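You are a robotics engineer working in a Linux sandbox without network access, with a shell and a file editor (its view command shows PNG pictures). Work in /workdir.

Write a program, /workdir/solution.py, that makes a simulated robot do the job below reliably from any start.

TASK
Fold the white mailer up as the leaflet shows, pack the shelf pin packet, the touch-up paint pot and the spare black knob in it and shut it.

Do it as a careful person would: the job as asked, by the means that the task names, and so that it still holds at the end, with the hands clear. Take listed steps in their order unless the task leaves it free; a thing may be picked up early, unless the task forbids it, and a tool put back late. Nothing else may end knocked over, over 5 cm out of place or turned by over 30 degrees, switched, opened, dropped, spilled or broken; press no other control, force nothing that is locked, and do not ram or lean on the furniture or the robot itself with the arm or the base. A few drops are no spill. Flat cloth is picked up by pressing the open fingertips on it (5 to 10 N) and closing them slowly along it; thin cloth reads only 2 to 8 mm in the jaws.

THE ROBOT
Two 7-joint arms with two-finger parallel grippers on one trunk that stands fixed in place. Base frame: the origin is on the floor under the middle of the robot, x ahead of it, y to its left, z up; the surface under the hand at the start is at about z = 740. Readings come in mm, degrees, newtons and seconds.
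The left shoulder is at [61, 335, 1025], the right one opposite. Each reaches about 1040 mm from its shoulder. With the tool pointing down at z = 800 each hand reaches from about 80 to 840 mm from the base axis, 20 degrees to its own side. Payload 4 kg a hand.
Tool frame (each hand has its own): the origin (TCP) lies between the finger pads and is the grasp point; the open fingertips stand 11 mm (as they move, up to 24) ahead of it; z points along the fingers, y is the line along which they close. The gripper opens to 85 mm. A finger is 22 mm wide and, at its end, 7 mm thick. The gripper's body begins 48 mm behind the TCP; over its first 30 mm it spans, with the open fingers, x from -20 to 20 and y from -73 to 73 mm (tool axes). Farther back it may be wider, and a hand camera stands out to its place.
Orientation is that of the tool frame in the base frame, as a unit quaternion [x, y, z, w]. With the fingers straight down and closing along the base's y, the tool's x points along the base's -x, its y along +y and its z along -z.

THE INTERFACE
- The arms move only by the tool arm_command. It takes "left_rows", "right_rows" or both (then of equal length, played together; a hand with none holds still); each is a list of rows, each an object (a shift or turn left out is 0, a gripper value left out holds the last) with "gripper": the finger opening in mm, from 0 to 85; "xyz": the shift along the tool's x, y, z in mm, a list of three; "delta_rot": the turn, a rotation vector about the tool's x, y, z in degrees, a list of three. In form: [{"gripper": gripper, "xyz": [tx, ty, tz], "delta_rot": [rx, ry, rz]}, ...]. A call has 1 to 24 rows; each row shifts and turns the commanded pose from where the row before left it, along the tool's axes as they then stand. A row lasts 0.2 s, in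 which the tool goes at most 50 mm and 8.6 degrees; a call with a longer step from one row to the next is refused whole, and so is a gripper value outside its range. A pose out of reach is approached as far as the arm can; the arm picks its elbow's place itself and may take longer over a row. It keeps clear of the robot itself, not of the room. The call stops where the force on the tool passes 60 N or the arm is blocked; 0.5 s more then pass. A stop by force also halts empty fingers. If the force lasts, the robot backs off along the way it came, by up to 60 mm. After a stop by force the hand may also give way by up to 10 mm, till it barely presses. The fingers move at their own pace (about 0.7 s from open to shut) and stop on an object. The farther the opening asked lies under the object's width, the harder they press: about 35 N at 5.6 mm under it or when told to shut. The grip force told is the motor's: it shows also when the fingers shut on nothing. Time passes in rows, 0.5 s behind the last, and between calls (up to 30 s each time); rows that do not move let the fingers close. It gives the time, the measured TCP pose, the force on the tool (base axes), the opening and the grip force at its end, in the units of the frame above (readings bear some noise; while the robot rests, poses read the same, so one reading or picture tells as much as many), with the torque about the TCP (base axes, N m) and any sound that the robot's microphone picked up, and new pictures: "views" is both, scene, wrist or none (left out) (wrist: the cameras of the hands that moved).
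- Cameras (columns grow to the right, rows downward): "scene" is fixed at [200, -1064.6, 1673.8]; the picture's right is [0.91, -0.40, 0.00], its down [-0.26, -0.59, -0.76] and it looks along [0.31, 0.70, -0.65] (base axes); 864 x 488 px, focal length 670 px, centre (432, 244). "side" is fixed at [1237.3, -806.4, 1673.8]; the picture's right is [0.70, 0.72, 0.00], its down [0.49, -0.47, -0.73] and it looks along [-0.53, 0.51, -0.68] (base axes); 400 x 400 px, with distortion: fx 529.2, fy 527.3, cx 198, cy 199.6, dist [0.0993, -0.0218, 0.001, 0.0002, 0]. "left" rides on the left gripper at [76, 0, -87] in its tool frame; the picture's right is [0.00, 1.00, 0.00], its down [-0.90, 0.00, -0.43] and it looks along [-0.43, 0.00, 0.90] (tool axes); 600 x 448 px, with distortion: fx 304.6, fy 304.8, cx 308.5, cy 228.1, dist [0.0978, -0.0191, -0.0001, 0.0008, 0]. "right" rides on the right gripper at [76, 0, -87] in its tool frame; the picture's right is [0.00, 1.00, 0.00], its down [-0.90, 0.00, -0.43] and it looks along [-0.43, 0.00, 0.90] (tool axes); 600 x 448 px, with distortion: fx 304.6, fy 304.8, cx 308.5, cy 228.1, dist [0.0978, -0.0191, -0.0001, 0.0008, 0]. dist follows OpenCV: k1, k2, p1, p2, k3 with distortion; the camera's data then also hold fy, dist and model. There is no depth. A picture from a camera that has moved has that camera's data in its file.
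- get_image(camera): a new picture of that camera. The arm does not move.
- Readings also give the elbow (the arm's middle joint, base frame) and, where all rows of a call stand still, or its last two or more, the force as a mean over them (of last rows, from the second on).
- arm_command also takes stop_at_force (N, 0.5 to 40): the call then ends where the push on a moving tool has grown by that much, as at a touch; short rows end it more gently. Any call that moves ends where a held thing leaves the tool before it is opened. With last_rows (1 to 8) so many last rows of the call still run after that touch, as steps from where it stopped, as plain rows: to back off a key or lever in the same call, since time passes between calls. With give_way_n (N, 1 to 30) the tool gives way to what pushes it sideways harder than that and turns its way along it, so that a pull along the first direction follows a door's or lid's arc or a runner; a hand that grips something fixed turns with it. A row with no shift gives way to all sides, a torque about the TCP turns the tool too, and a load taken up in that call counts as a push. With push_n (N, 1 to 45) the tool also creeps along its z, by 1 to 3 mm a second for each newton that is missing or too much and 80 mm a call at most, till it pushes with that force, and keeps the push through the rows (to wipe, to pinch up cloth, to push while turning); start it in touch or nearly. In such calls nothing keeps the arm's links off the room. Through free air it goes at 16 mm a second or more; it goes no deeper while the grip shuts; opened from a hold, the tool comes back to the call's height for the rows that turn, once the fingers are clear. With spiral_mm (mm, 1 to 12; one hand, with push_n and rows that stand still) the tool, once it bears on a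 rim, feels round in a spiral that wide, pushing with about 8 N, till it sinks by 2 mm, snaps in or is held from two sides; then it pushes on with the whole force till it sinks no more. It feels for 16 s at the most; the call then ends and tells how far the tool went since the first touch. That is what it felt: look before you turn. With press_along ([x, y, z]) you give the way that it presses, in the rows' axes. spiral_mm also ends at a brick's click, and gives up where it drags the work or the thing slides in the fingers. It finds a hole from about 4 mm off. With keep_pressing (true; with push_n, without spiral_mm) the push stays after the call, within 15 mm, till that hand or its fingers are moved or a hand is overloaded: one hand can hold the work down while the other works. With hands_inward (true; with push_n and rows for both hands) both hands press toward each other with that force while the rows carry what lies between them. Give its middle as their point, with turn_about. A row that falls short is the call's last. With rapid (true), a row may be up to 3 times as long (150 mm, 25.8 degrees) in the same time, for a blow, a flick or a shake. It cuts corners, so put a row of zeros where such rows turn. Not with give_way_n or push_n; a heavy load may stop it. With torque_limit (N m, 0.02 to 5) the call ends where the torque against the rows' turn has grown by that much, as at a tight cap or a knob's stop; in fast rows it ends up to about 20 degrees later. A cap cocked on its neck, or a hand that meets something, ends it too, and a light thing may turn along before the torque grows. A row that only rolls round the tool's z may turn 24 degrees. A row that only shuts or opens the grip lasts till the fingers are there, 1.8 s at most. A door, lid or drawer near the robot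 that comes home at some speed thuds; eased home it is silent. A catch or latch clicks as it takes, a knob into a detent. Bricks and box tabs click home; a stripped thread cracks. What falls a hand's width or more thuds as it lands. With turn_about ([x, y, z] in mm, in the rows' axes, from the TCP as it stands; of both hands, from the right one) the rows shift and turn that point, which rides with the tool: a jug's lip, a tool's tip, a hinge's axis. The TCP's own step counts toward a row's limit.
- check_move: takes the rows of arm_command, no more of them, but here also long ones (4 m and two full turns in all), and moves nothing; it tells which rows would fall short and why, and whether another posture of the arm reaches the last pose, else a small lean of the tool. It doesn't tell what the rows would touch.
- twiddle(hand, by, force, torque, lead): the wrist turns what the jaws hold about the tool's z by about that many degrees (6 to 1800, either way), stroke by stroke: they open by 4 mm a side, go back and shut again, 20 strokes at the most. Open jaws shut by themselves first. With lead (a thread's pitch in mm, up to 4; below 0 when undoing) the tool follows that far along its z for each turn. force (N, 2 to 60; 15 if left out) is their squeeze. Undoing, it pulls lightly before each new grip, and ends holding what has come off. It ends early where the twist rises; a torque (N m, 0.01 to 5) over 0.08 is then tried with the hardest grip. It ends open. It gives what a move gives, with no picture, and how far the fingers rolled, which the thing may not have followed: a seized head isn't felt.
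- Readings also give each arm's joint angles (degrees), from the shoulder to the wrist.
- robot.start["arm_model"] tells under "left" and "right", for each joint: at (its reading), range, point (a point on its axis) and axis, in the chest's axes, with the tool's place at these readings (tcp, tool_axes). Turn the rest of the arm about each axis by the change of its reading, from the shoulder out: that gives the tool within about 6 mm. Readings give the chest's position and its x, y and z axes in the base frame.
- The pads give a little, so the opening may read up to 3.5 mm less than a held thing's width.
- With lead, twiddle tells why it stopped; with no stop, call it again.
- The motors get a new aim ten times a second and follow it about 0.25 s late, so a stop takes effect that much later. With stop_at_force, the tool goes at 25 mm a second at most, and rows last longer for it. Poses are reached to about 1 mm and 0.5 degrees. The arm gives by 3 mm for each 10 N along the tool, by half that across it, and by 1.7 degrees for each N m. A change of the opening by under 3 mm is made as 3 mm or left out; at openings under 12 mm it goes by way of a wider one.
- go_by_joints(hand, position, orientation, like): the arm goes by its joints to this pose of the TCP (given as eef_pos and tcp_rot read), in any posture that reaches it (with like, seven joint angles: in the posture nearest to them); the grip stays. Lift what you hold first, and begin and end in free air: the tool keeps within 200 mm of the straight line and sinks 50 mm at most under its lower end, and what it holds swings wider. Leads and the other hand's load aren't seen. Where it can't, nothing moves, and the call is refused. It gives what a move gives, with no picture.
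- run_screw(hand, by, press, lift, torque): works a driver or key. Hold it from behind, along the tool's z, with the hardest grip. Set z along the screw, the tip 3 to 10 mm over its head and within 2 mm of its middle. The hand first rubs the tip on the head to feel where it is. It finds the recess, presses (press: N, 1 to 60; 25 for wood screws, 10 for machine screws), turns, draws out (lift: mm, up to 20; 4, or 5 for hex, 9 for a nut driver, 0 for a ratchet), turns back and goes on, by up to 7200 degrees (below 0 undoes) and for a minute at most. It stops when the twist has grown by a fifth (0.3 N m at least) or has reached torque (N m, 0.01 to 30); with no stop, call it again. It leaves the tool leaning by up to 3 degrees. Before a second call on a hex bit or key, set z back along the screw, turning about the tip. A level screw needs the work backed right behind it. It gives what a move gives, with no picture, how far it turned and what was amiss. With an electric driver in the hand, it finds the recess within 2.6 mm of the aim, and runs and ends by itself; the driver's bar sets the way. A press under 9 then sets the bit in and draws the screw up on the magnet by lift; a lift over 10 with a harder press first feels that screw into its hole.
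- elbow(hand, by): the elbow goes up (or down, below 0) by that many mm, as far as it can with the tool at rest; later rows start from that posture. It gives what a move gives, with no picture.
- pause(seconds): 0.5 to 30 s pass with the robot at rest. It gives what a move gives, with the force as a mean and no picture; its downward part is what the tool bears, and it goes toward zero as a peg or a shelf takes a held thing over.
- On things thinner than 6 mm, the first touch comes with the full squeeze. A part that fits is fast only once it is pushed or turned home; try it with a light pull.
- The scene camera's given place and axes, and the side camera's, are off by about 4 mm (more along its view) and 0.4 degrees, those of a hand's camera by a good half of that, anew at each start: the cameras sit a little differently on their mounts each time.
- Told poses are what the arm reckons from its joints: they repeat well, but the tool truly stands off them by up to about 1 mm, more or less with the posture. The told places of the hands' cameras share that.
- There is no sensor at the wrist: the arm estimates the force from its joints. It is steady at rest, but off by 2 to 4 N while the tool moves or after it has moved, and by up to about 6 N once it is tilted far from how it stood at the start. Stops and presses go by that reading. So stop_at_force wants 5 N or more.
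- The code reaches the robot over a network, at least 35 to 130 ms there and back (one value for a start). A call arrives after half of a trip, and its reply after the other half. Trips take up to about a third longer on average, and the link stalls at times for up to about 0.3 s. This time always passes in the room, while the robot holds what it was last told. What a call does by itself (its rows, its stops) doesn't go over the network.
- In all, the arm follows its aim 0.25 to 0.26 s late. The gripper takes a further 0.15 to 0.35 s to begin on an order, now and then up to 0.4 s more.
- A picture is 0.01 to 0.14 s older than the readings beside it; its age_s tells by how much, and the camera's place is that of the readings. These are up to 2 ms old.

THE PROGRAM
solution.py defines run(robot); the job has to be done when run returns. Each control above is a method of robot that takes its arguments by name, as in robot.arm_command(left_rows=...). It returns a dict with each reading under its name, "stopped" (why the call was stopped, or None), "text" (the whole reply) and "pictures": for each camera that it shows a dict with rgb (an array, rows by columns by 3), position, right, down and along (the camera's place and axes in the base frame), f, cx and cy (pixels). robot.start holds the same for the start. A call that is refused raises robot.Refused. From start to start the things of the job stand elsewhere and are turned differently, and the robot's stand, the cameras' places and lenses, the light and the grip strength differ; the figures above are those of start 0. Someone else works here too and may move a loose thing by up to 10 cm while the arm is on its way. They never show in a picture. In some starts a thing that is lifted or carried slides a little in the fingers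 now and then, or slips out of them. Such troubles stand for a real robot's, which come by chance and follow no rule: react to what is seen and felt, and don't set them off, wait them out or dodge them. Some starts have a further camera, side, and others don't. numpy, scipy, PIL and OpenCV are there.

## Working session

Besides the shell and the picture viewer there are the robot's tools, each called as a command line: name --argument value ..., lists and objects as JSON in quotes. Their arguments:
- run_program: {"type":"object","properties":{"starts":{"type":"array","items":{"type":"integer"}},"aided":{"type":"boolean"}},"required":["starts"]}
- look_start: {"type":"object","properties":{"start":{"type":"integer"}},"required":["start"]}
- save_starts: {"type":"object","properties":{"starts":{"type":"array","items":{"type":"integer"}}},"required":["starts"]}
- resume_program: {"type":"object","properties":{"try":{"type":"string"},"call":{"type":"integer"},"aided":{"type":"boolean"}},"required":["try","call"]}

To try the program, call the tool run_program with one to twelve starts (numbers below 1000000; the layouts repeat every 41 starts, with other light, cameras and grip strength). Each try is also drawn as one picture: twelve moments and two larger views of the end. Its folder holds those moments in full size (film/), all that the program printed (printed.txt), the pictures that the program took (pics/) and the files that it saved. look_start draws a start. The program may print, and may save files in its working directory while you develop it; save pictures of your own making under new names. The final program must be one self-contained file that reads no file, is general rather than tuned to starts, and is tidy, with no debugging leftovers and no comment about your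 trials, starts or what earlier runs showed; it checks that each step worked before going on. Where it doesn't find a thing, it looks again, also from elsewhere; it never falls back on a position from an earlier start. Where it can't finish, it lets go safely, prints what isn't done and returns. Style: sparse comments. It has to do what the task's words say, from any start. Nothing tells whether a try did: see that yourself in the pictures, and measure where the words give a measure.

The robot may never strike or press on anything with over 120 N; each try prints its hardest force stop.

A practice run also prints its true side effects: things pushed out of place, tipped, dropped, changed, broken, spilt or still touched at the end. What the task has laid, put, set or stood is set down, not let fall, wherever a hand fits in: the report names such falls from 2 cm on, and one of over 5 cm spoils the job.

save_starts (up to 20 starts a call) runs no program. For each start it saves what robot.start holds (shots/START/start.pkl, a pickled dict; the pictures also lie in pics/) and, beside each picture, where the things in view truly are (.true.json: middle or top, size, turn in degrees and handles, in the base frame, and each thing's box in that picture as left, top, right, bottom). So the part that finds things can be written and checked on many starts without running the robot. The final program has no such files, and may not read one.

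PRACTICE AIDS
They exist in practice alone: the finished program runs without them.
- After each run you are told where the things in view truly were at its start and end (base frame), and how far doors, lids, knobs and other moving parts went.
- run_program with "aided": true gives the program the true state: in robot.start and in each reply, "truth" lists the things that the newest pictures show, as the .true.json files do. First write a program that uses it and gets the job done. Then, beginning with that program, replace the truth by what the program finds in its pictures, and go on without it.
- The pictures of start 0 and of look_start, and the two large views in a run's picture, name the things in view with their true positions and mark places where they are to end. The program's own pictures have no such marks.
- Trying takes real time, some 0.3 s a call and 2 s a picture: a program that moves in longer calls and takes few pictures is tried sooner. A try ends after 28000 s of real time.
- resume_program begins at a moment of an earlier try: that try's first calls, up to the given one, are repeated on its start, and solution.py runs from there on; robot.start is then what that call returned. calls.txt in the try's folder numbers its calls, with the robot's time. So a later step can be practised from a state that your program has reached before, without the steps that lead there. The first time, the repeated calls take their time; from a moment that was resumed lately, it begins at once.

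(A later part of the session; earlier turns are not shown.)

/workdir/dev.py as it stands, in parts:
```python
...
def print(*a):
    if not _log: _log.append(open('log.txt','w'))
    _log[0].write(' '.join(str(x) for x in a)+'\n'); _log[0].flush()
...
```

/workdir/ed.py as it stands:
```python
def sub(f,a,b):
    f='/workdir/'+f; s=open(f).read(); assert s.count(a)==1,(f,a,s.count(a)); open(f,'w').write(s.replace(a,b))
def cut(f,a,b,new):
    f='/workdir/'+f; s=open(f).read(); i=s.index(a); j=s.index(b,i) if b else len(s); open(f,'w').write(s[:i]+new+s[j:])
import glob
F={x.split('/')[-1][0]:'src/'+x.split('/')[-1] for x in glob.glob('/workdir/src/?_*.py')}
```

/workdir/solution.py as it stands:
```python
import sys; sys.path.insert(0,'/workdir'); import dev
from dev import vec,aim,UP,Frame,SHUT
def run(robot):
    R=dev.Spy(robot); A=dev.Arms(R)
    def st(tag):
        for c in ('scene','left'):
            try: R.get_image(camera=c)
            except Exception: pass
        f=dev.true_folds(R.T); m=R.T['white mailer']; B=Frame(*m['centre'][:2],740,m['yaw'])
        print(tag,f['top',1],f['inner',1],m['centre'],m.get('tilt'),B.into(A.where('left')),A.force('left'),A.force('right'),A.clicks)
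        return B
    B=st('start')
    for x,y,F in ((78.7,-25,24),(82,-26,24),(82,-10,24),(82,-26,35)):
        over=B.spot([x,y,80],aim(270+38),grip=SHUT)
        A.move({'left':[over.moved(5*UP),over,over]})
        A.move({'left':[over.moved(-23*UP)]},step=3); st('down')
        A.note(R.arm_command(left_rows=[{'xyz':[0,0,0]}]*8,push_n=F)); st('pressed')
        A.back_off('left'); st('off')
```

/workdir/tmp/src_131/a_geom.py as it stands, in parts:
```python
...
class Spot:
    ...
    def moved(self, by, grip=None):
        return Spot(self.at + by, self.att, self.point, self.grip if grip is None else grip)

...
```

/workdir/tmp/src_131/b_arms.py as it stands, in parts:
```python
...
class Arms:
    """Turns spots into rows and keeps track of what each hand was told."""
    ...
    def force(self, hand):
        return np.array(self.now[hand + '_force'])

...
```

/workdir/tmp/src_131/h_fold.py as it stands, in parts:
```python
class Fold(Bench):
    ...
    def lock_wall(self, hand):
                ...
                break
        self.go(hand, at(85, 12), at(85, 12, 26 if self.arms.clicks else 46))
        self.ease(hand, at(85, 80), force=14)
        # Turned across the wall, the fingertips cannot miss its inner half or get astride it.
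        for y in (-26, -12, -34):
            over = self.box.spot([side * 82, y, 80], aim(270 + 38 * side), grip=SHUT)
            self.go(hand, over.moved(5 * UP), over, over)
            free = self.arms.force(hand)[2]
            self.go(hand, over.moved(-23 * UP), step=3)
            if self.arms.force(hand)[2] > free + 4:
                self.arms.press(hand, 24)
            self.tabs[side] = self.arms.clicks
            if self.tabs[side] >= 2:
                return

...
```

resume_program --try "132_start1016" --call 304 --aided true

```text
start 1016: the program ran to its end; ended at 801 s after 45 calls; force stops 0; side effects: spares box front is still touched; picture: runs/134_start1016/film.png
truly, at the start (base frame, mm): white mailer middle [613.0, -28.0, 741.0], turned 173.0 degrees; shelf pin packet middle [514.0, 141.0, 750.0], turned -25.0 degrees; white mailer inside top [612.0, -32.0, 743.0], turned 173.0 degrees; touch-up paint pot middle [435.0, 207.0, 755.0], turned -25.0 degrees; spare black knob middle [653.0, 172.0, 752.0], turned 140.0 degrees; white mailer right back ear middle [494.0, -99.0, 741.0], turned to 0.0 degrees (shut 90.0, open 0.0); white mailer right lid wing middle [494.0, -186.0, 741.0], turned to 0.0 degrees (shut 90.0, open 0.0); white mailer back wall middle [602.0, -114.0, 741.0], turned to -0.0 degrees (shut 90.0, open 0.0); white mailer lid middle [592.0, -198.0, 741.0], turned to -0.0 degrees (shut 90.0, open 0.0); white mailer right outer wall middle [496.0, -14.0, 741.0], turned to -0.0 degrees (shut 90.0, open 0.0); white mailer right wall top middle [463.0, -10.0, 741.0], turned to 0.0 degrees (shut 90.0, open 0.0); white mailer right inner wall middle [431.0, -6.0, 741.0], turned to 0.0 degrees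 (shut 90.0, open 0.0); white mailer tuck flap middle [583.0, -278.0, 741.0], turned to -0.0 degrees (shut 90.0, open 0.0); white mailer left back ear middle [712.0, -126.0, 741.0], turned to 0.0 degrees (shut 90.0, open 0.0); white mailer left lid wing middle [690.0, -210.0, 741.0], turned to 0.0 degrees (shut 90.0, open 0.0); white mailer right front ear middle [514.0, 69.0, 741.0], turned to -0.0 degrees (shut 90.0, open 0.0)
truly, at the end (base frame, mm): white mailer middle [489.0, -219.0, 742.0], turned 90.0 degrees; shelf pin packet middle [514.0, 141.0, 750.0], turned -25.0 degrees; white mailer inside top [485.0, -219.0, 743.0], turned 90.0 degrees; touch-up paint pot middle [435.0, 207.0, 755.0], turned -25.0 degrees; spare black knob middle [653.0, 172.0, 752.0], turned 140.0 degrees; white mailer left front ear middle [521.0, -304.0, 770.0], turned to 89.5 degrees (shut 90.0, open 0.0); white mailer front wall middle [546.0, -219.0, 771.0], turned to 89.7 degrees (shut 90.0, open 0.0); white mailer right wall top middle [490.0, -134.0, 801.0], turned to 93.2 degrees (shut 90.0, open 0.0); white mailer left wall top middle [489.0, -304.0, 801.0], turned to 90.2 degrees (shut 90.0, open 0.0); white mailer left inner wall middle [489.0, -300.0, 772.0], turned to 89.1 degrees (shut 90.0, open 0.0); white mailer left outer wall middle [489.0, -308.0, 771.0], turned to 89.5 degrees (shut 90.0, open 0.0); white mailer right lid wing middle [430.0, -121.0, 857.0], turned to -2.3 degrees (shut 90.0, open 0.0); white mailer right front ear middle [521.0, -134.0, 771.0], turned to 89.5 degrees (shut 90.0, open 0.0); white mailer right inner wall middle [490.0, -138.0, 772.0], turned to 86.1 degrees (shut 90.0, open 0.0); white mailer right outer wall middle [490.0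, -130.0, 772.0], turned to 89.5 degrees (shut 90.0, open 0.0); white mailer lid middle [431.0, -219.0, 856.0], turned to -1.1 degrees (shut 90.0, open 0.0)
truly, parts that move: white mailer right back ear turns from 90 (shut) to 0 (open) degrees: 0 at the start, 0 to 0 on the way, 0 at the end; white mailer right lid wing turns from 90 (shut) to 0 (open) degrees: 0 at the start, -2.3 to 0 on the way, -2.3 at the end; white mailer back wall turns from 90 (shut) to 0 (open) degrees: -0 at the start, -0 to 89.5 on the way, 89.5 at the end; white mailer lid turns from 90 (shut) to 0 (open) degrees: -0 at the start, -1.2 to -0 on the way, -1.1 at the end; white mailer right outer wall turns from 90 (shut) to 0 (open) degrees: -0 at the start, -0 to 90.5 on the way, 89.5 at the end; white mailer right wall top turns from 90 (shut) to 0 (open) degrees: 0 at the start, 0 to 93.9 on the way, 93.2 at the end; white mailer right inner wall turns from 90 (shut) to 0 (open) degrees: 0 at the start, 0 to 98.2 on the way, 86.1 at the end; white mailer tuck flap turns from 90 (shut) to 0 (open) degrees: -0 at the start, -0 to -0 on the way, -0 at the end
start 81.0 98.2 [489.0, -219.0, 742.0] 0 [ 78.7 -24.5  81. ] [1.8 0.1 0.7] [ 1.9 -0.7  0.6] 0
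down 81.3 97.9 [489.0, -219.0, 742.0] 0 [ 78.3 -26.4  62.1] [-0.5  0.8  6.6] [ 2.5 -1.9 -0.8] 0
pressed 93.9 86.5 [489.0, -219.0, 742.0] 0 [ 78.1 -26.6  60.7] [-5.7  6.2 23.9] [ 3.5 -3.3 -2.3] 0
off 92.8 86.5 [489.0, -219.0, 742.0] 0 [ 79.  -25.7  78.3] [-0.5 -0.8 -1.5] [ 2.3 -0.5  0.7] 0
down 92.8 86.5 [489.0, -219.0, 742.0] 0 [ 81.2 -26.7  61.5] [-2.2  1.9  6.7] [ 2.6 -1.2 -1.3] 0
pressed 93.5 86.5 [489.0, -219.0, 742.0] 0 [ 80.4 -26.7  60.6] [-5.   6.1 23.3] [ 3.  -2.2 -3.2] 0
off 92.8 86.5 [489.0, -219.0, 742.0] 0 [ 81.7 -25.7  92.9] [ 0.6 -1.1 -0.1] [ 2.2 -1.3 -0.3] 0
down 92.8 86.5 [489.0, -219.0, 742.0] 0 [ 81.4 -11.2  61.3] [1.1 0.9 8.1] [ 2.5 -1.9 -2. ] 0
pressed 93.7 86.5 [489.0, -219.0, 742.0] 0 [ 80.1 -12.   60.8] [-4.5  4.3 24.6] [ 3.6 -3.  -3.2] 0
off 92.8 86.5 [489.0, -219.0, 742.0] 0 [ 81.8 -10.3  93.1] [-0.6  1.4 -0.8] [ 1.7 -0.5 -0.7] 0
down 92.8 86.5 [490.0, -220.0, 742.0] 0 [ 81.8 -25.   61.7] [-0.3  0.2  6.4] [ 2.9 -1.  -1.4] 0
pressed 93.9 86.1 [490.0, -220.0, 741.0] 0 [ 80.1 -25.9  60.7] [-10.3   8.7  35.5] [ 4.2 -2.1 -3.1] 0
off 93.2 86.1 [489.0, -219.0, 742.0] 0 [ 81.4 -25.9  93.5] [-0.6 -0.1 -0.3] [ 2.1 -0.2 -0.9] 0
```

```bash
cd /workdir && ./R - <<'E'
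from ed import *
sub(F['h'],"over.moved(-23 * UP), step=3)","over.moved(-26 * UP), step=3)")
E
cat >> dev.py <<'E'
def press_log():
    m0=Arms.move
    def _t(self,ways,*a,**k):
        st=[x for x in traceback.extract_stack() if '/src/' in x.filename and x.name not in('go','move','<lambda>','ease')]
        h=list(ways)[0] if ways else None; f0=self.force(h)[2] if h else 0
        r=m0(self,ways,*a,**k)
        if st and 'over.moved(-26' in st[-1].line: print('   P#%d'%self.robot.n,h,'free %.1f now %.1f'%(f0,self.force(h)[2]))
        return r
    Arms.move=_t
E
./D "dev.AIDED=1; dev.watch(); dev.press_log(); dev.trace2(('tuck_in',),('lid','tuck',('wing',1),('wing',-1),'front'),cams=('scene',)); dev.drive(robot)"
```

```text
(no output)
```

run_program --starts '[1007,1016,1015]' --aided true

```text
start 1007: the program ran to its end; ended at 1282 s after 546 calls; force stops 0; side effects: none; picture: runs/135_start1007/film.png
truly, at the start (base frame, mm): white mailer middle [514.0, -261.0, 742.0], turned -92.0 degrees; shelf pin packet middle [682.0, 26.0, 750.0], turned 121.0 degrees; white mailer inside top [518.0, -262.0, 743.0], turned -92.0 degrees; touch-up paint pot middle [382.0, 34.0, 755.0], turned 27.0 degrees; spare black knob middle [600.0, 1.0, 752.0], turned 35.0 degrees; white mailer front wall middle [428.0, -258.0, 742.0], turned to 0.0 degrees (shut 90.0, open 0.0); white mailer right front ear middle [425.0, -368.0, 742.0], turned to 0.0 degrees (shut 90.0, open 0.0); white mailer right outer wall middle [509.0, -379.0, 742.0], turned to 0.7 degrees (shut 90.0, open 0.0); white mailer left inner wall middle [522.0, -78.0, 742.0], turned to -0.0 degrees (shut 90.0, open 0.0); white mailer right wall top middle [508.0, -412.0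, 742.0], turned to 0.4 degrees (shut 90.0, open 0.0); white mailer back wall middle [600.0, -265.0, 742.0], turned to -0.0 degrees (shut 90.0, open 0.0); white mailer left front ear middle [434.0, -148.0, 742.0], turned to 0.1 degrees (shut 90.0, open 0.0); white mailer left outer wall middle [519.0, -143.0, 742.0], turned to 0.1 degrees (shut 90.0, open 0.0); white mailer right back ear middle [594.0, -375.0, 742.0], turned to -0.0 degrees (shut 90.0, open 0.0); white mailer right inner wall middle [506.0, -444.0, 743.0], turned to 0.3 degrees (shut 90.0, open 0.0); white mailer left wall top middle [520.0, -111.0, 742.0], turned to -0.0 degrees (shut 90.0, open 0.0)
truly, at the end (base frame, mm): white mailer middle [469.0, -76.0, 741.0], turned 180.0 degrees; shelf pin packet middle [465.0, -105.0, 753.0], turned 0.0 degrees; white mailer inside top [469.0, -80.0, 743.0], turned 180.0 degrees; touch-up paint pot middle [493.0, -58.0, 758.0], turned 26.0 degrees; spare black knob middle [441.0, -56.0, 755.0], turned 35.0 degrees; green cloth middle [526.0, -649.0, 741.0], its own corners [[365.0, -839.0, 741.0], [670.0, -837.0, 741.0], [677.0, -472.0, 741.0], [371.0, -474.0, 741.0]], 100% lying open
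truly, parts that move: white mailer front wall turns from 90 (shut) to 0 (open) degrees: 0 at the start, 0 to 150.7 on the way, 89.4 at the end; white mailer right front ear turns from 90 (shut) to 0 (open) degrees: 0 at the start, -44 to 152.6 on the way, 89.5 at the end; white mailer right outer wall turns from 90 (shut) to 0 (open) degrees: 0.7 at the start, -1.9 to 90.5 on the way, 89.5 at the end; white mailer left inner wall turns from 90 (shut) to 0 (open) degrees: -0 at the start, -0 to 109.7 on the way, 88.7 at the end; white mailer right wall top turns from 90 (shut) to 0 (open) degrees: 0.4 at the start, 0 to 99.1 on the way, 90.4 at the end; white mailer back wall turns from 90 (shut) to 0 (open) degrees: -0 at the start, -0 to 152.7 on the way, 90.9 at the end; white mailer left front ear turns from 90 (shut) to 0 (open) degrees: 0.1 at the start, -44 to 155.3 on the way, 89.5 at the end; white mailer left outer wall turns from 90 (shut) to 0 (open) degrees: 0.1 at the start, -0 to 90.5 on the way, 89.5 at the end

start 1016: the program ran to its end; ended at 1191 s after 521 calls; force stops 0; side effects: none; picture: runs/135_start1016/film.png
truly, at the start (base frame, mm): white mailer middle [613.0, -28.0, 741.0], turned 173.0 degrees; shelf pin packet middle [514.0, 141.0, 750.0], turned -25.0 degrees; white mailer inside top [612.0, -32.0, 743.0], turned 173.0 degrees; touch-up paint pot middle [435.0, 207.0, 755.0], turned -25.0 degrees; spare black knob middle [653.0, 172.0, 752.0], turned 140.0 degrees; white mailer right back ear middle [494.0, -99.0, 741.0], turned to 0.0 degrees (shut 90.0, open 0.0); white mailer right lid wing middle [494.0, -186.0, 741.0], turned to 0.0 degrees (shut 90.0, open 0.0); white mailer back wall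 middle [602.0, -114.0, 741.0], turned to -0.0 degrees (shut 90.0, open 0.0); white mailer lid middle [592.0, -198.0, 741.0], turned to -0.0 degrees (shut 90.0, open 0.0); white mailer right outer wall middle [496.0, -14.0, 741.0], turned to -0.0 degrees (shut 90.0, open 0.0); white mailer right wall top middle [463.0, -10.0, 741.0], turned to 0.0 degrees (shut 90.0, open 0.0); white mailer right inner wall middle [431.0, -6.0, 741.0], turned to 0.0 degrees (shut 90.0, open 0.0); white mailer tuck flap middle [583.0, -278.0, 741.0], turned to -0.0 degrees (shut 90.0, open 0.0); white mailer left back ear middle [712.0, -126.0, 741.0], turned to 0.0 degrees (shut 90.0, open 0.0); white mailer left lid wing middle [690.0, -210.0, 741.0], turned to 0.0 degrees (shut 90.0, open 0.0); white mailer right front ear middle [514.0, 69.0, 741.0], turned to -0.0 degrees (shut 90.0, open 0.0)
truly, at the end (base frame, mm): white mailer middle [506.0, -56.0, 741.0], turned -180.0 degrees; shelf pin packet middle [504.0, -81.0, 753.0], turned 90.0 degrees; white mailer inside top [506.0, -60.0, 743.0], turned -180.0 degrees; touch-up paint pot middle [531.0, -36.0, 758.0], turned -26.0 degrees; spare black knob middle [478.0, -39.0, 755.0], turned 140.0 degrees; green cloth middle [576.0, -499.0, 741.0], its own corners [[415.0, -689.0, 741.0], [720.0, -687.0, 741.0], [725.0, -322.0, 741.0], [422.0, -325.0, 741.0]], 100% lying open; filler tub middle [505.0, -747.0, 761.0], turned -90.0 degrees; stain bottle middle [593.0, -747.0, 773.0], turned -90.0 degrees; roller sleeve middle [675.0, -747.0, 778.0], turned 90.0 degrees
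truly, parts that move: white mailer right back ear turns from 90 (shut) to 0 (open) degrees: 0 at the start, -39.7 to 159.9 on the way, 89.5 at the end; white mailer right lid wing turns from 90 (shut) to 0 (open) degrees: 0 at the start, -16.4 to 158.1 on the way, 93.1 at the end; white mailer back wall turns from 90 (shut) to 0 (open) degrees: -0 at the start, -0.1 to 150.8 on the way, 90.9 at the end; white mailer lid turns from 90 (shut) to 0 (open) degrees: -0 at the start, -4.5 to 91.5 on the way, 91.5 at the end; white mailer right outer wall turns from 90 (shut) to 0 (open) degrees: -0 at the start, -0.3 to 90.5 on the way, 89.5 at the end; white mailer right wall top turns from 90 (shut) to 0 (open) degrees: 0 at the start, 0 to 99.1 on the way, 92.2 at the end; white mailer right inner wall turns from 90 (shut) to 0 (open) degrees: 0 at the start, 0 to 107.7 on the way, 87.1 at the end; white mailer tuck flap turns from 90 (shut) to 0 (open) degrees: -0 at the start, -0.3 to 112.7 on the way, 88.1 at the end

start 1015: the program ran to its end; ended at 1203 s after 521 calls; force stops 0; side effects: none; picture: runs/135_start1015/film.png
truly, at the start (base frame, mm): white mailer middle [540.0, -304.0, 742.0], turned -170.0 degrees; shelf pin packet middle [598.0, 39.0, 750.0], turned 113.0 degrees; white mailer inside top [541.0, -308.0, 743.0], turned -170.0 degrees; touch-up paint pot middle [512.0, -121.0, 755.0], turned 61.0 degrees; spare black knob middle [678.0, -31.0, 752.0], turned -165.0 degrees; white mailer lid middle [570.0, -472.0, 743.0], turned to 0.3 degrees (shut 90.0, open 0.0); white mailer back wall middle [555.0, -389.0, 742.0], turned to 0.3 degrees (shut 90.0, open 0.0); white mailer right lid wing middle [473.0,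 -490.0, 743.0], turned to 0.1 degrees (shut 90.0, open 0.0); white mailer tuck flap middle [584.0, -552.0, 744.0], turned to -0.0 degrees (shut 90.0, open 0.0); white mailer right back ear middle [447.0, -407.0, 742.0], turned to -0.0 degrees (shut 90.0, open 0.0); white mailer left lid wing middle [667.0, -456.0, 743.0], turned to -0.0 degrees (shut 90.0, open 0.0); white mailer left back ear middle [663.0, -369.0, 742.0], turned to -0.0 degrees (shut 90.0, open 0.0); white mailer right outer wall middle [424.0, -325.0, 742.0], turned to 0.0 degrees (shut 90.0, open 0.0); white mailer left outer wall middle [657.0, -284.0, 742.0], turned to 0.3 degrees (shut 90.0, open 0.0); white mailer right wall top middle [392.0, -331.0, 742.0], turned to -0.0 degrees (shut 90.0, open 0.0); white mailer left wall top middle [689.0, -278.0, 742.0], turned to 0.0 degrees (shut 90.0, open 0.0)
truly, at the end (base frame, mm): white mailer middle [492.0, -69.0, 741.0], turned -180.0 degrees; shelf pin packet middle [488.0, -96.0, 753.0], turned 90.0 degrees; white mailer inside top [492.0, -73.0, 743.0], turned -180.0 degrees; touch-up paint pot middle [516.0, -52.0, 758.0], turned 62.0 degrees; spare black knob middle [463.0, -51.0, 755.0], turned -165.0 degrees; green cloth middle [576.0, -699.0, 741.0], its own corners [[415.0, -889.0, 741.0], [720.0, -887.0, 741.0], [727.0, -522.0, 741.0], [422.0, -524.0, 741.0]], 100% lying open
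truly, parts that move: white mailer lid turns from 90 (shut) to 0 (open) degrees: 0.3 at the start, -4 to 91.5 on the way, 91.5 at the end; white mailer back wall turns from 90 (shut) to 0 (open) degrees: 0.3 at the start, -0 to 150.4 on the way, 91 at the end; white mailer right lid wing turns from 90 (shut) to 0 (open) degrees: 0.1 at the start, -15.7 to 163.2 on the way, 96.4 at the end; white mailer tuck flap turns from 90 (shut) to 0 (open) degrees: -0 at the start, -0.4 to 113.8 on the way, 88.1 at the end; white mailer right back ear turns from 90 (shut) to 0 (open) degrees: -0 at the start, -37.9 to 158.9 on the way, 89.5 at the end; white mailer left lid wing turns from 90 (shut) to 0 (open) degrees: -0 at the start, -16.3 to 153.3 on the way, 90 at the end; white mailer left back ear turns from 90 (shut) to 0 (open) degrees: -0 at the start, -19 to 156.1 on the way, 89.5 at the end; white mailer right outer wall turns from 90 (shut) to 0 (open) degrees: 0 at the start, -0.3 to 90.5 on the way, 89.5 at the end
```

```bash
cd /workdir && ls runs | tail -8 && for d in runs/135_*; do echo == $d; grep -E '^(P#|T#)' $d/log.txt | cut -c1-200 | tail -40; done
```

```text
132_start1021
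132_start1022
132_start1023
133_start1016
134_start1016
135_start1007
135_start1015
135_start1016
== runs/135_start1007
== runs/135_start1015
== runs/135_start1016
```

```bash
cd /workdir && diff -r src tmp/src_131; ./B; wc solution.py; diff solution.py tmp/solution_131.py
```

```text
diff -r src/h_fold.py tmp/src_131/h_fold.py
308c308
<             self.go(hand, over.moved(-26 * UP), step=3)
---
>             self.go(hand, over.moved(-23 * UP), step=3)
unused globals {'rim', 'run'}
unread attrs set()
unknown self attrs set()
1673 solution.py
 1673  9927 81262 solution.py
1257c1257
<             self.go(hand, over.moved(-26 * UP), step=3)
---
>             self.go(hand, over.moved(-23 * UP), step=3)
```

```bash
cd /workdir && ls runs/135_start1016; for d in runs/135_*; do echo == $d; cat $d/*.txt | grep -E '(P#|T#)' | cut -c1-200 | tail -30; done
```

```text
calls.txt
film
film.png
log.txt
pics
printed.txt
read_044.pkl
read_056.pkl
read_091.pkl
read_103.pkl
read_142.pkl
read_156.pkl
read_174.pkl
read_183.pkl
read_196.pkl
read_214.pkl
read_223.pkl
read_236.pkl
read_278.pkl
read_291.pkl
read_335.pkl
read_357.pkl
read_379.pkl
read_396.pkl
read_421.pkl
read_446.pkl
read_470.pkl
read_517.pkl
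solution.py
state_032.pkl
state_044.pkl
state_056.pkl
state_091.pkl
state_103.pkl
state_142.pkl
state_156.pkl
state_174.pkl
state_183.pkl
state_196.pkl
state_214.pkl
state_223.pkl
state_236.pkl
state_278.pkl
state_291.pkl
state_335.pkl
state_357.pkl
state_379.pkl
state_396.pkl
state_421.pkl
state_446.pkl
state_470.pkl
state_517.pkl
== runs/135_start1007
   P#249 right free 1.9 now 14.8
   P#346 left free 1.2 now 11.5
 T#508 tuck_i 44 box [0 1 1] 0  lid=3 tuck=43 w+=95 w-=90 front=90
 T#510 tuck_i 44 l[  1.   92.5 226.9] F[-2  1  1] w42.8 box [0 1 1] 0  lid=3 tuck=43 w+=95 w-=90 front=90
 T#513 tuck_i 47 l[ -0.2 -18.8 128.8] F[-1 -1  4] w43.6 box [0 3 1] -1  lid=46 tuck=72 w+=95 w-=90 front=90
 T#515 tuck_i 49 l[ -0.8 -25.6  70.6] F[-1 -3  2] w44.0 box [-1  4  1] -1  lid=75 tuck=102 w+=95 w-=90 front=90
 T#517 tuck_i 50 l[  0.3 -36.3  67. ] F[-2  1  1] w43.2 box [ 0 -4  1] 0  lid=78 tuck=100 w+=95 w-=90 front=90
 T#519 tuck_i 51 l[  0.4 -36.3  81.1] F[-2  0 -1] w42.8 box [ 0 -4  1] 0  lid=77 tuck=100 w+=95 w-=90 front=90
 T#521 tuck_i 51 l[ -0.3 -36.2 121. ] F[-1  1  0] w42.8 box [ 0 -4  1] 0  lid=77 tuck=100 w+=95 w-=90 front=90
 T#523 tuck_i 52 l[ -0.1 -40.7 109.4] F[-1  0  2] w4.0 box [ 0 -4  1] 0  lid=77 tuck=100 w+=95 w-=90 front=90
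 T#525 tuck_i 53 l[ -0.  -40.2  58. ] F[-1 -1  7] w3.6 box [ 0 -4  1] 0  lid=91 tuck=88 w+=95 w-=90 front=89
 T#528 tuck_i 55 l[ -0.3 -39.7  71.9] F[-2  1 -1] w4.0 box [ 0 -4  1] 0  lid=92 tuck=88 w+=95 w-=90 front=89
 T#530 tuck_i 55 l[  0.6 -39.7 170.6] F[-2  0  1] w4.0 box [ 0 -4  1] 0  lid=92 tuck=88 w+=95 w-=90 front=89
== runs/135_start1015
   P#267 right free -2.1 now 14.7
   P#322 left free 0.9 now 10.8
 T#482 tuck_i 44 box [0 0 1] 0  lid=0 tuck=44 w+=96 w-=90 front=90
 T#484 tuck_i 44 l[  2.2  92.9 228.4] F[-1 -2 -1] w42.8 box [0 0 1] 0  lid=0 tuck=44 w+=96 w-=90 front=90
 T#487 tuck_i 47 l[  1.4 -18.6 130.2] F[-2 -4  2] w43.7 box [0 2 1] 0  lid=44 tuck=78 w+=96 w-=90 front=90
 T#489 tuck_i 49 l[  1.6 -22.6  74.3] F[-1 -1  6] w45.0 box [0 2 1] 0  lid=70 tuck=114 w+=96 w-=90 front=90
 T#491 tuck_i 50 l[  2.4 -34.6  69.3] F[-1  0  3] w43.1 box [ 1 -3  1] 0  lid=76 tuck=101 w+=96 w-=90 front=90
 T#494 tuck_i 51 l[  0.2 -35.5  81.1] F[ 1 -1 -2] w41.9 box [ 1 -4  1] 0  lid=76 tuck=101 w+=96 w-=90 front=90
 T#496 tuck_i 51 l[  0.4 -36.1 122. ] F[-1  1 -1] w41.9 box [ 1 -4  1] 0  lid=76 tuck=101 w+=96 w-=90 front=90
 T#498 tuck_i 52 l[  0.6 -39.6 109.9] F[-1  0  1] w4.0 box [ 1 -4  1] 0  lid=76 tuck=101 w+=96 w-=90 front=90
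 T#500 tuck_i 53 l[ -0.2 -40.   58.7] F[-1 -2  3] w3.7 box [ 1 -4  1] 0  lid=92 tuck=88 w+=96 w-=90 front=89
 T#503 tuck_i 55 l[ -0.  -39.3  72.1] F[ 0  0 -1] w4.0 box [ 1 -4  1] 0  lid=92 tuck=88 w+=96 w-=90 front=89
 T#505 tuck_i 55 l[  0.5 -39.5 172.6] F[-2 -1 -2] w4.0 box [ 1 -4  1] 0  lid=92 tuck=88 w+=96 w-=90 front=89
== runs/135_start1016
   P#266 right free 1.4 now 13.8
   P#322 left free 0.3 now 9.3
 T#482 tuck_i 44 box [0 0 1] 0  lid=-0 tuck=44 w+=93 w-=94 front=90
 T#484 tuck_i 44 l[  1.5  91.1 226.3] F[ 0 -2  0] w42.8 box [0 0 1] 0  lid=-0 tuck=44 w+=93 w-=94 front=90
 T#487 tuck_i 47 l[  0.5 -20.1 129. ] F[ 1 -4  3] w43.3 box [0 1 1] 0  lid=44 tuck=78 w+=93 w-=94 front=90
 T#489 tuck_i 49 l[  0.6 -24.   73.1] F[ 0 -1  4] w44.4 box [-1  2  1] 0  lid=70 tuck=112 w+=93 w-=94 front=90
 T#491 tuck_i 50 l[  1.7 -36.6  67.6] F[0 0 4] w44.8 box [ 0 -5  1] 0  lid=76 tuck=102 w+=93 w-=94 front=90
 T#494 tuck_i 51 l[ -0.1 -36.2  81.8] F[ 0 -2  0] w43.3 box [ 0 -5  1] 0  lid=75 tuck=101 w+=93 w-=94 front=90
 T#496 tuck_i 51 l[  0.6 -35.5 122.8] F[ 0  0 -1] w42.8 box [ 0 -5  1] 0  lid=75 tuck=101 w+=93 w-=94 front=90
 T#498 tuck_i 52 l[ -1.1 -41.  110.2] F[-1 -2  0] w4.1 box [ 0 -5  1] 0  lid=75 tuck=101 w+=93 w-=94 front=90
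 T#500 tuck_i 53 l[  0.4 -39.9  57.9] F[0 0 2] w4.1 box [ 0 -5  1] 0  lid=92 tuck=88 w+=93 w-=94 front=90
 T#503 tuck_i 55 l[  0.3 -39.2  72.4] F[-1 -1  0] w4.1 box [ 0 -5  1] 0  lid=92 tuck=88 w+=93 w-=94 front=90
 T#505 tuck_i 55 l[ -0.  -40.  172.2] F[ 0 -1 -1] w4.1 box [ 0 -5  1] 0  lid=92 tuck=88 w+=93 w-=94 front=90
```

run_program --starts '[1024,1025,1026,1027,1028,1029,1030,1031,1032,1033,1034,1035]'

```text
start 1024: the program ran to its end; ended at 1187 s after 478 calls; force stops 0; side effects: none; picture: runs/136_start1024/film.png
truly, at the start (base frame, mm): white mailer middle [533.0, -40.0, 742.0], turned -171.0 degrees; shelf pin packet middle [641.0, 225.0, 750.0], turned -46.0 degrees; white mailer inside top [534.0, -44.0, 743.0], turned -171.0 degrees; touch-up paint pot middle [665.0, 158.0, 755.0], turned 95.0 degrees; spare black knob middle [477.0, 122.0, 752.0], turned -82.0 degrees; white mailer right back ear middle [438.0, -142.0, 742.0], turned to -0.0 degrees (shut 90.0, open 0.0); white mailer right lid wing middle [463.0, -225.0, 742.0], turned to -0.0 degrees (shut 90.0, open 0.0); white mailer right outer wall middle [417.0, -59.0, 742.0], turned to -0.0 degrees (shut 90.0, open 0.0); white mailer right wall top middle [384.0, -65.0, 741.0], turned to 0.0 degrees (shut 90.0, open 0.0); white mailer right inner wall middle [353.0, -70.0, 741.0], turned to -0.0 degrees (shut 90.0, open 0.0); white mailer back wall middle [547.0, -125.0, 742.0], turned to 0.2 degrees (shut 90.0, open 0.0); white mailer lid middle [561.0, -209.0, 742.0], turned to 0.4 degrees (shut 90.0, open 0.0); white mailer tuck flap middle [574.0, -288.0, 743.0], turned to 0.1 degrees (shut 90.0, open 0.0); white mailer right front ear middle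 [411.0, 26.0, 742.0], turned to -0.0 degrees (shut 90.0, open 0.0); white mailer front wall middle [520.0, 44.0, 742.0], turned to -0.0 degrees (shut 90.0, open 0.0); white mailer left lid wing middle [658.0, -194.0, 742.0], turned to -0.0 degrees (shut 90.0, open 0.0)
truly, at the end (base frame, mm): white mailer middle [522.0, -40.0, 741.0], turned -180.0 degrees; shelf pin packet middle [516.0, -67.0, 753.0], turned 180.0 degrees; white mailer inside top [522.0, -44.0, 743.0], turned -180.0 degrees; touch-up paint pot middle [544.0, -16.0, 758.0], turned 96.0 degrees; spare black knob middle [491.0, -18.0, 755.0], turned -82.0 degrees; green cloth middle [575.0, -499.0, 741.0], its own corners [[415.0, -689.0, 741.0], [720.0, -688.0, 741.0], [725.0, -322.0, 741.0], [422.0, -325.0, 741.0]], 100% lying open; filler tub middle [505.0, -747.0, 761.0], turned -90.0 degrees; stain bottle middle [593.0, -747.0, 773.0], turned -90.0 degrees; roller sleeve middle [675.0, -747.0, 778.0], turned 90.0 degrees
truly, parts that move: white mailer right back ear turns from 90 (shut) to 0 (open) degrees: -0 at the start, -47.1 to 159.7 on the way, 89.5 at the end; white mailer right lid wing turns from 90 (shut) to 0 (open) degrees: -0 at the start, -15.5 to 162.6 on the way, 95.2 at the end; white mailer right outer wall turns from 90 (shut) to 0 (open) degrees: -0 at the start, -1.2 to 90.5 on the way, 89.5 at the end; white mailer right wall top turns from 90 (shut) to 0 (open) degrees: 0 at the start, 0 to 99.1 on the way, 91.5 at the end; white mailer right inner wall turns from 90 (shut) to 0 (open) degrees: -0 at the start, -0 to 109.1 on the way, 87.8 at the end; white mailer back wall turns from 90 (shut) to 0 (open) degrees: 0.2 at the start, -0.1 to 152.8 on the way,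 90.9 at the end; white mailer lid turns from 90 (shut) to 0 (open) degrees: 0.4 at the start, -4.3 to 91.5 on the way, 91.5 at the end; white mailer tuck flap turns from 90 (shut) to 0 (open) degrees: 0.1 at the start, -0.1 to 112.9 on the way, 88 at the end
While trying to pack the shelf pin packet: the shelf pin packet is not between the fingers
The mailer is folded, packed and shut.

start 1025: the program ran to its end; ended at 1229 s after 491 calls; force stops 0; side effects: none; picture: runs/136_start1025/film.png
truly, at the start (base frame, mm): white mailer middle [521.0, -255.0, 741.0], turned -112.0 degrees; shelf pin packet middle [543.0, 25.0, 750.0], turned 117.0 degrees; white mailer inside top [525.0, -257.0, 743.0], turned -112.0 degrees; touch-up paint pot middle [624.0, 34.0, 755.0], turned -65.0 degrees; spare black knob middle [468.0, -2.0, 752.0], turned -15.0 degrees; white mailer right back ear middle [557.0, -389.0, 741.0], turned to 0.0 degrees (shut 90.0, open 0.0); white mailer right wall top middle [464.0, -395.0, 741.0], turned to 0.0 degrees (shut 90.0, open 0.0); white mailer right inner wall middle [451.0, -425.0, 741.0], turned to 0.0 degrees (shut 90.0, open 0.0); white mailer right outer wall middle [476.0, -364.0, 741.0], turned to -0.0 degrees (shut 90.0, open 0.0); white mailer right lid wing middle [642.0, -412.0, 741.0], turned to 0.0 degrees (shut 90.0, open 0.0); white mailer back wall middle [601.0, -288.0, 741.0], turned to -0.0 degrees (shut 90.0, open 0.0); white mailer right front ear middle [401.0, -325.0, 741.0], turned to -0.0 degrees (shut 90.0, open 0.0); white mailer lid middle [679.0, -320.0, 741.0], turned to -0.0 degrees (shut 90.0, open 0.0); white mailer front wall middle [442.0, -223.0, 741.0], turned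 to 0.0 degrees (shut 90.0, open 0.0); white mailer tuck flap middle [753.0, -351.0, 741.0], turned to -0.0 degrees (shut 90.0, open 0.0); white mailer left front ear middle [484.0, -121.0, 741.0], turned to -0.0 degrees (shut 90.0, open 0.0)
truly, at the end (base frame, mm): white mailer middle [508.0, -54.0, 741.0], turned 180.0 degrees; shelf pin packet middle [510.0, -80.0, 753.0], turned 179.0 degrees; white mailer inside top [508.0, -58.0, 743.0], turned 180.0 degrees; touch-up paint pot middle [538.0, -34.0, 758.0], turned 3.0 degrees; spare black knob middle [486.0, -36.0, 755.0], turned -14.0 degrees; green cloth middle [576.0, -699.0, 741.0], its own corners [[415.0, -889.0, 741.0], [720.0, -887.0, 741.0], [727.0, -522.0, 741.0], [421.0, -524.0, 741.0]], 100% lying open
truly, parts that move: white mailer right back ear turns from 90 (shut) to 0 (open) degrees: 0 at the start, -47.4 to 157.8 on the way, 89.5 at the end; white mailer right wall top turns from 90 (shut) to 0 (open) degrees: 0 at the start, 0 to 99.4 on the way, 90.5 at the end; white mailer right inner wall turns from 90 (shut) to 0 (open) degrees: 0 at the start, 0 to 108.9 on the way, 88.8 at the end; white mailer right outer wall turns from 90 (shut) to 0 (open) degrees: -0 at the start, -1.4 to 90.5 on the way, 89.5 at the end; white mailer right lid wing turns from 90 (shut) to 0 (open) degrees: 0 at the start, -15.9 to 158.6 on the way, 93.5 at the end; white mailer back wall turns from 90 (shut) to 0 (open) degrees: -0 at the start, -0.1 to 152.9 on the way, 91 at the end; white mailer right front ear turns from 90 (shut) to 0 (open) degrees: -0 at the start, -42.9 to 155.7 on the way, 89.5 at the end; white mailer lid turns from 90 (shut) to 0 (open) degrees: -0 at the start, -4.6 to 91.4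 on the way, 91.4 at the end
While trying to pack the paint pot: stopped in row 3 (left hand): the held thing left the tool; the commanded pose is now the measured one
The mailer is folded, packed and shut.

start 1026: the program ran to its end; ended at 1348 s after 523 calls; force stops 0; side effects: none; picture: runs/136_start1026/film.png
truly, at the start (base frame, mm): white mailer middle [550.0, -132.0, 742.0], turned 165.0 degrees; shelf pin packet middle [486.0, 66.0, 750.0], turned 3.0 degrees; white mailer inside top [549.0, -136.0, 743.0], turned 165.0 degrees; touch-up paint pot middle [388.0, 43.0, 755.0], turned 112.0 degrees; spare black knob middle [555.0, 51.0, 752.0], turned -81.0 degrees; white mailer lid middle [506.0, -297.0, 742.0], turned to 0.3 degrees (shut 90.0, open 0.0); white mailer right lid wing middle [410.0, -272.0, 742.0], turned to -0.0 degrees (shut 90.0, open 0.0); white mailer back wall middle [527.0, -216.0, 742.0], turned to 0.1 degrees (shut 90.0, open 0.0); white mailer right back ear middle [422.0, -186.0, 742.0], turned to -0.0 degrees (shut 90.0, open 0.0); white mailer tuck flap middle [485.0, -375.0, 743.0], turned to 0.1 degrees (shut 90.0, open 0.0); white mailer left lid wing middle [601.0, -323.0, 742.0], turned to -0.0 degrees (shut 90.0, open 0.0); white mailer left back ear middle [634.0, -243.0, 742.0], turned to -0.0 degrees (shut 90.0, open 0.0); white mailer right outer wall middle [436.0, -102.0, 742.0], turned to -0.0 degrees (shut 90.0, open 0.0); white mailer right wall top middle [404.0, -94.0, 742.0], turned to 0.0 degrees (shut 90.0, open 0.0); white mailer right inner wall middle [373.0, -85.0, 742.0], turned to 0.0 degrees (shut 90.0, open 0.0); white mailer left outer wall middle [664.0, -163.0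, 742.0], turned to -0.0 degrees (shut 90.0, open 0.0)
truly, at the end (base frame, mm): white mailer middle [470.0, -74.0, 741.0], turned 179.0 degrees; shelf pin packet middle [468.0, -101.0, 753.0], turned -91.0 degrees; white mailer inside top [470.0, -78.0, 743.0], turned 179.0 degrees; touch-up paint pot middle [497.0, -55.0, 758.0], turned 112.0 degrees; spare black knob middle [445.0, -56.0, 755.0], turned -82.0 degrees; green cloth middle [526.0, -599.0, 741.0], its own corners [[365.0, -789.0, 741.0], [670.0, -788.0, 741.0], [676.0, -422.0, 741.0], [372.0, -424.0, 741.0]], 100% lying open
truly, parts that move: white mailer lid turns from 90 (shut) to 0 (open) degrees: 0.3 at the start, -4.1 to 91.5 on the way, 91.5 at the end; white mailer right lid wing turns from 90 (shut) to 0 (open) degrees: -0 at the start, -15.6 to 161 on the way, 95.3 at the end; white mailer back wall turns from 90 (shut) to 0 (open) degrees: 0.1 at the start, -0.1 to 153.8 on the way, 90.9 at the end; white mailer right back ear turns from 90 (shut) to 0 (open) degrees: -0 at the start, -50.7 to 161.4 on the way, 89.5 at the end; white mailer tuck flap turns from 90 (shut) to 0 (open) degrees: 0.1 at the start, -0.3 to 116 on the way, 88.1 at the end; white mailer left lid wing turns from 90 (shut) to 0 (open) degrees: -0 at the start, -14.8 to 162.2 on the way, 95.4 at the end; white mailer left back ear turns from 90 (shut) to 0 (open) degrees: -0 at the start, -50.7 to 156.9 on the way, 89.5 at the end; white mailer right outer wall turns from 90 (shut) to 0 (open) degrees: -0 at the start, -0.3 to 90.5 on the way, 89.5 at the end
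The mailer is folded, packed and shut.

start 1027: the program ran to its end; ended at 1090 s after 434 calls; force stops 0; side effects: none; picture: runs/136_start1027/film.png
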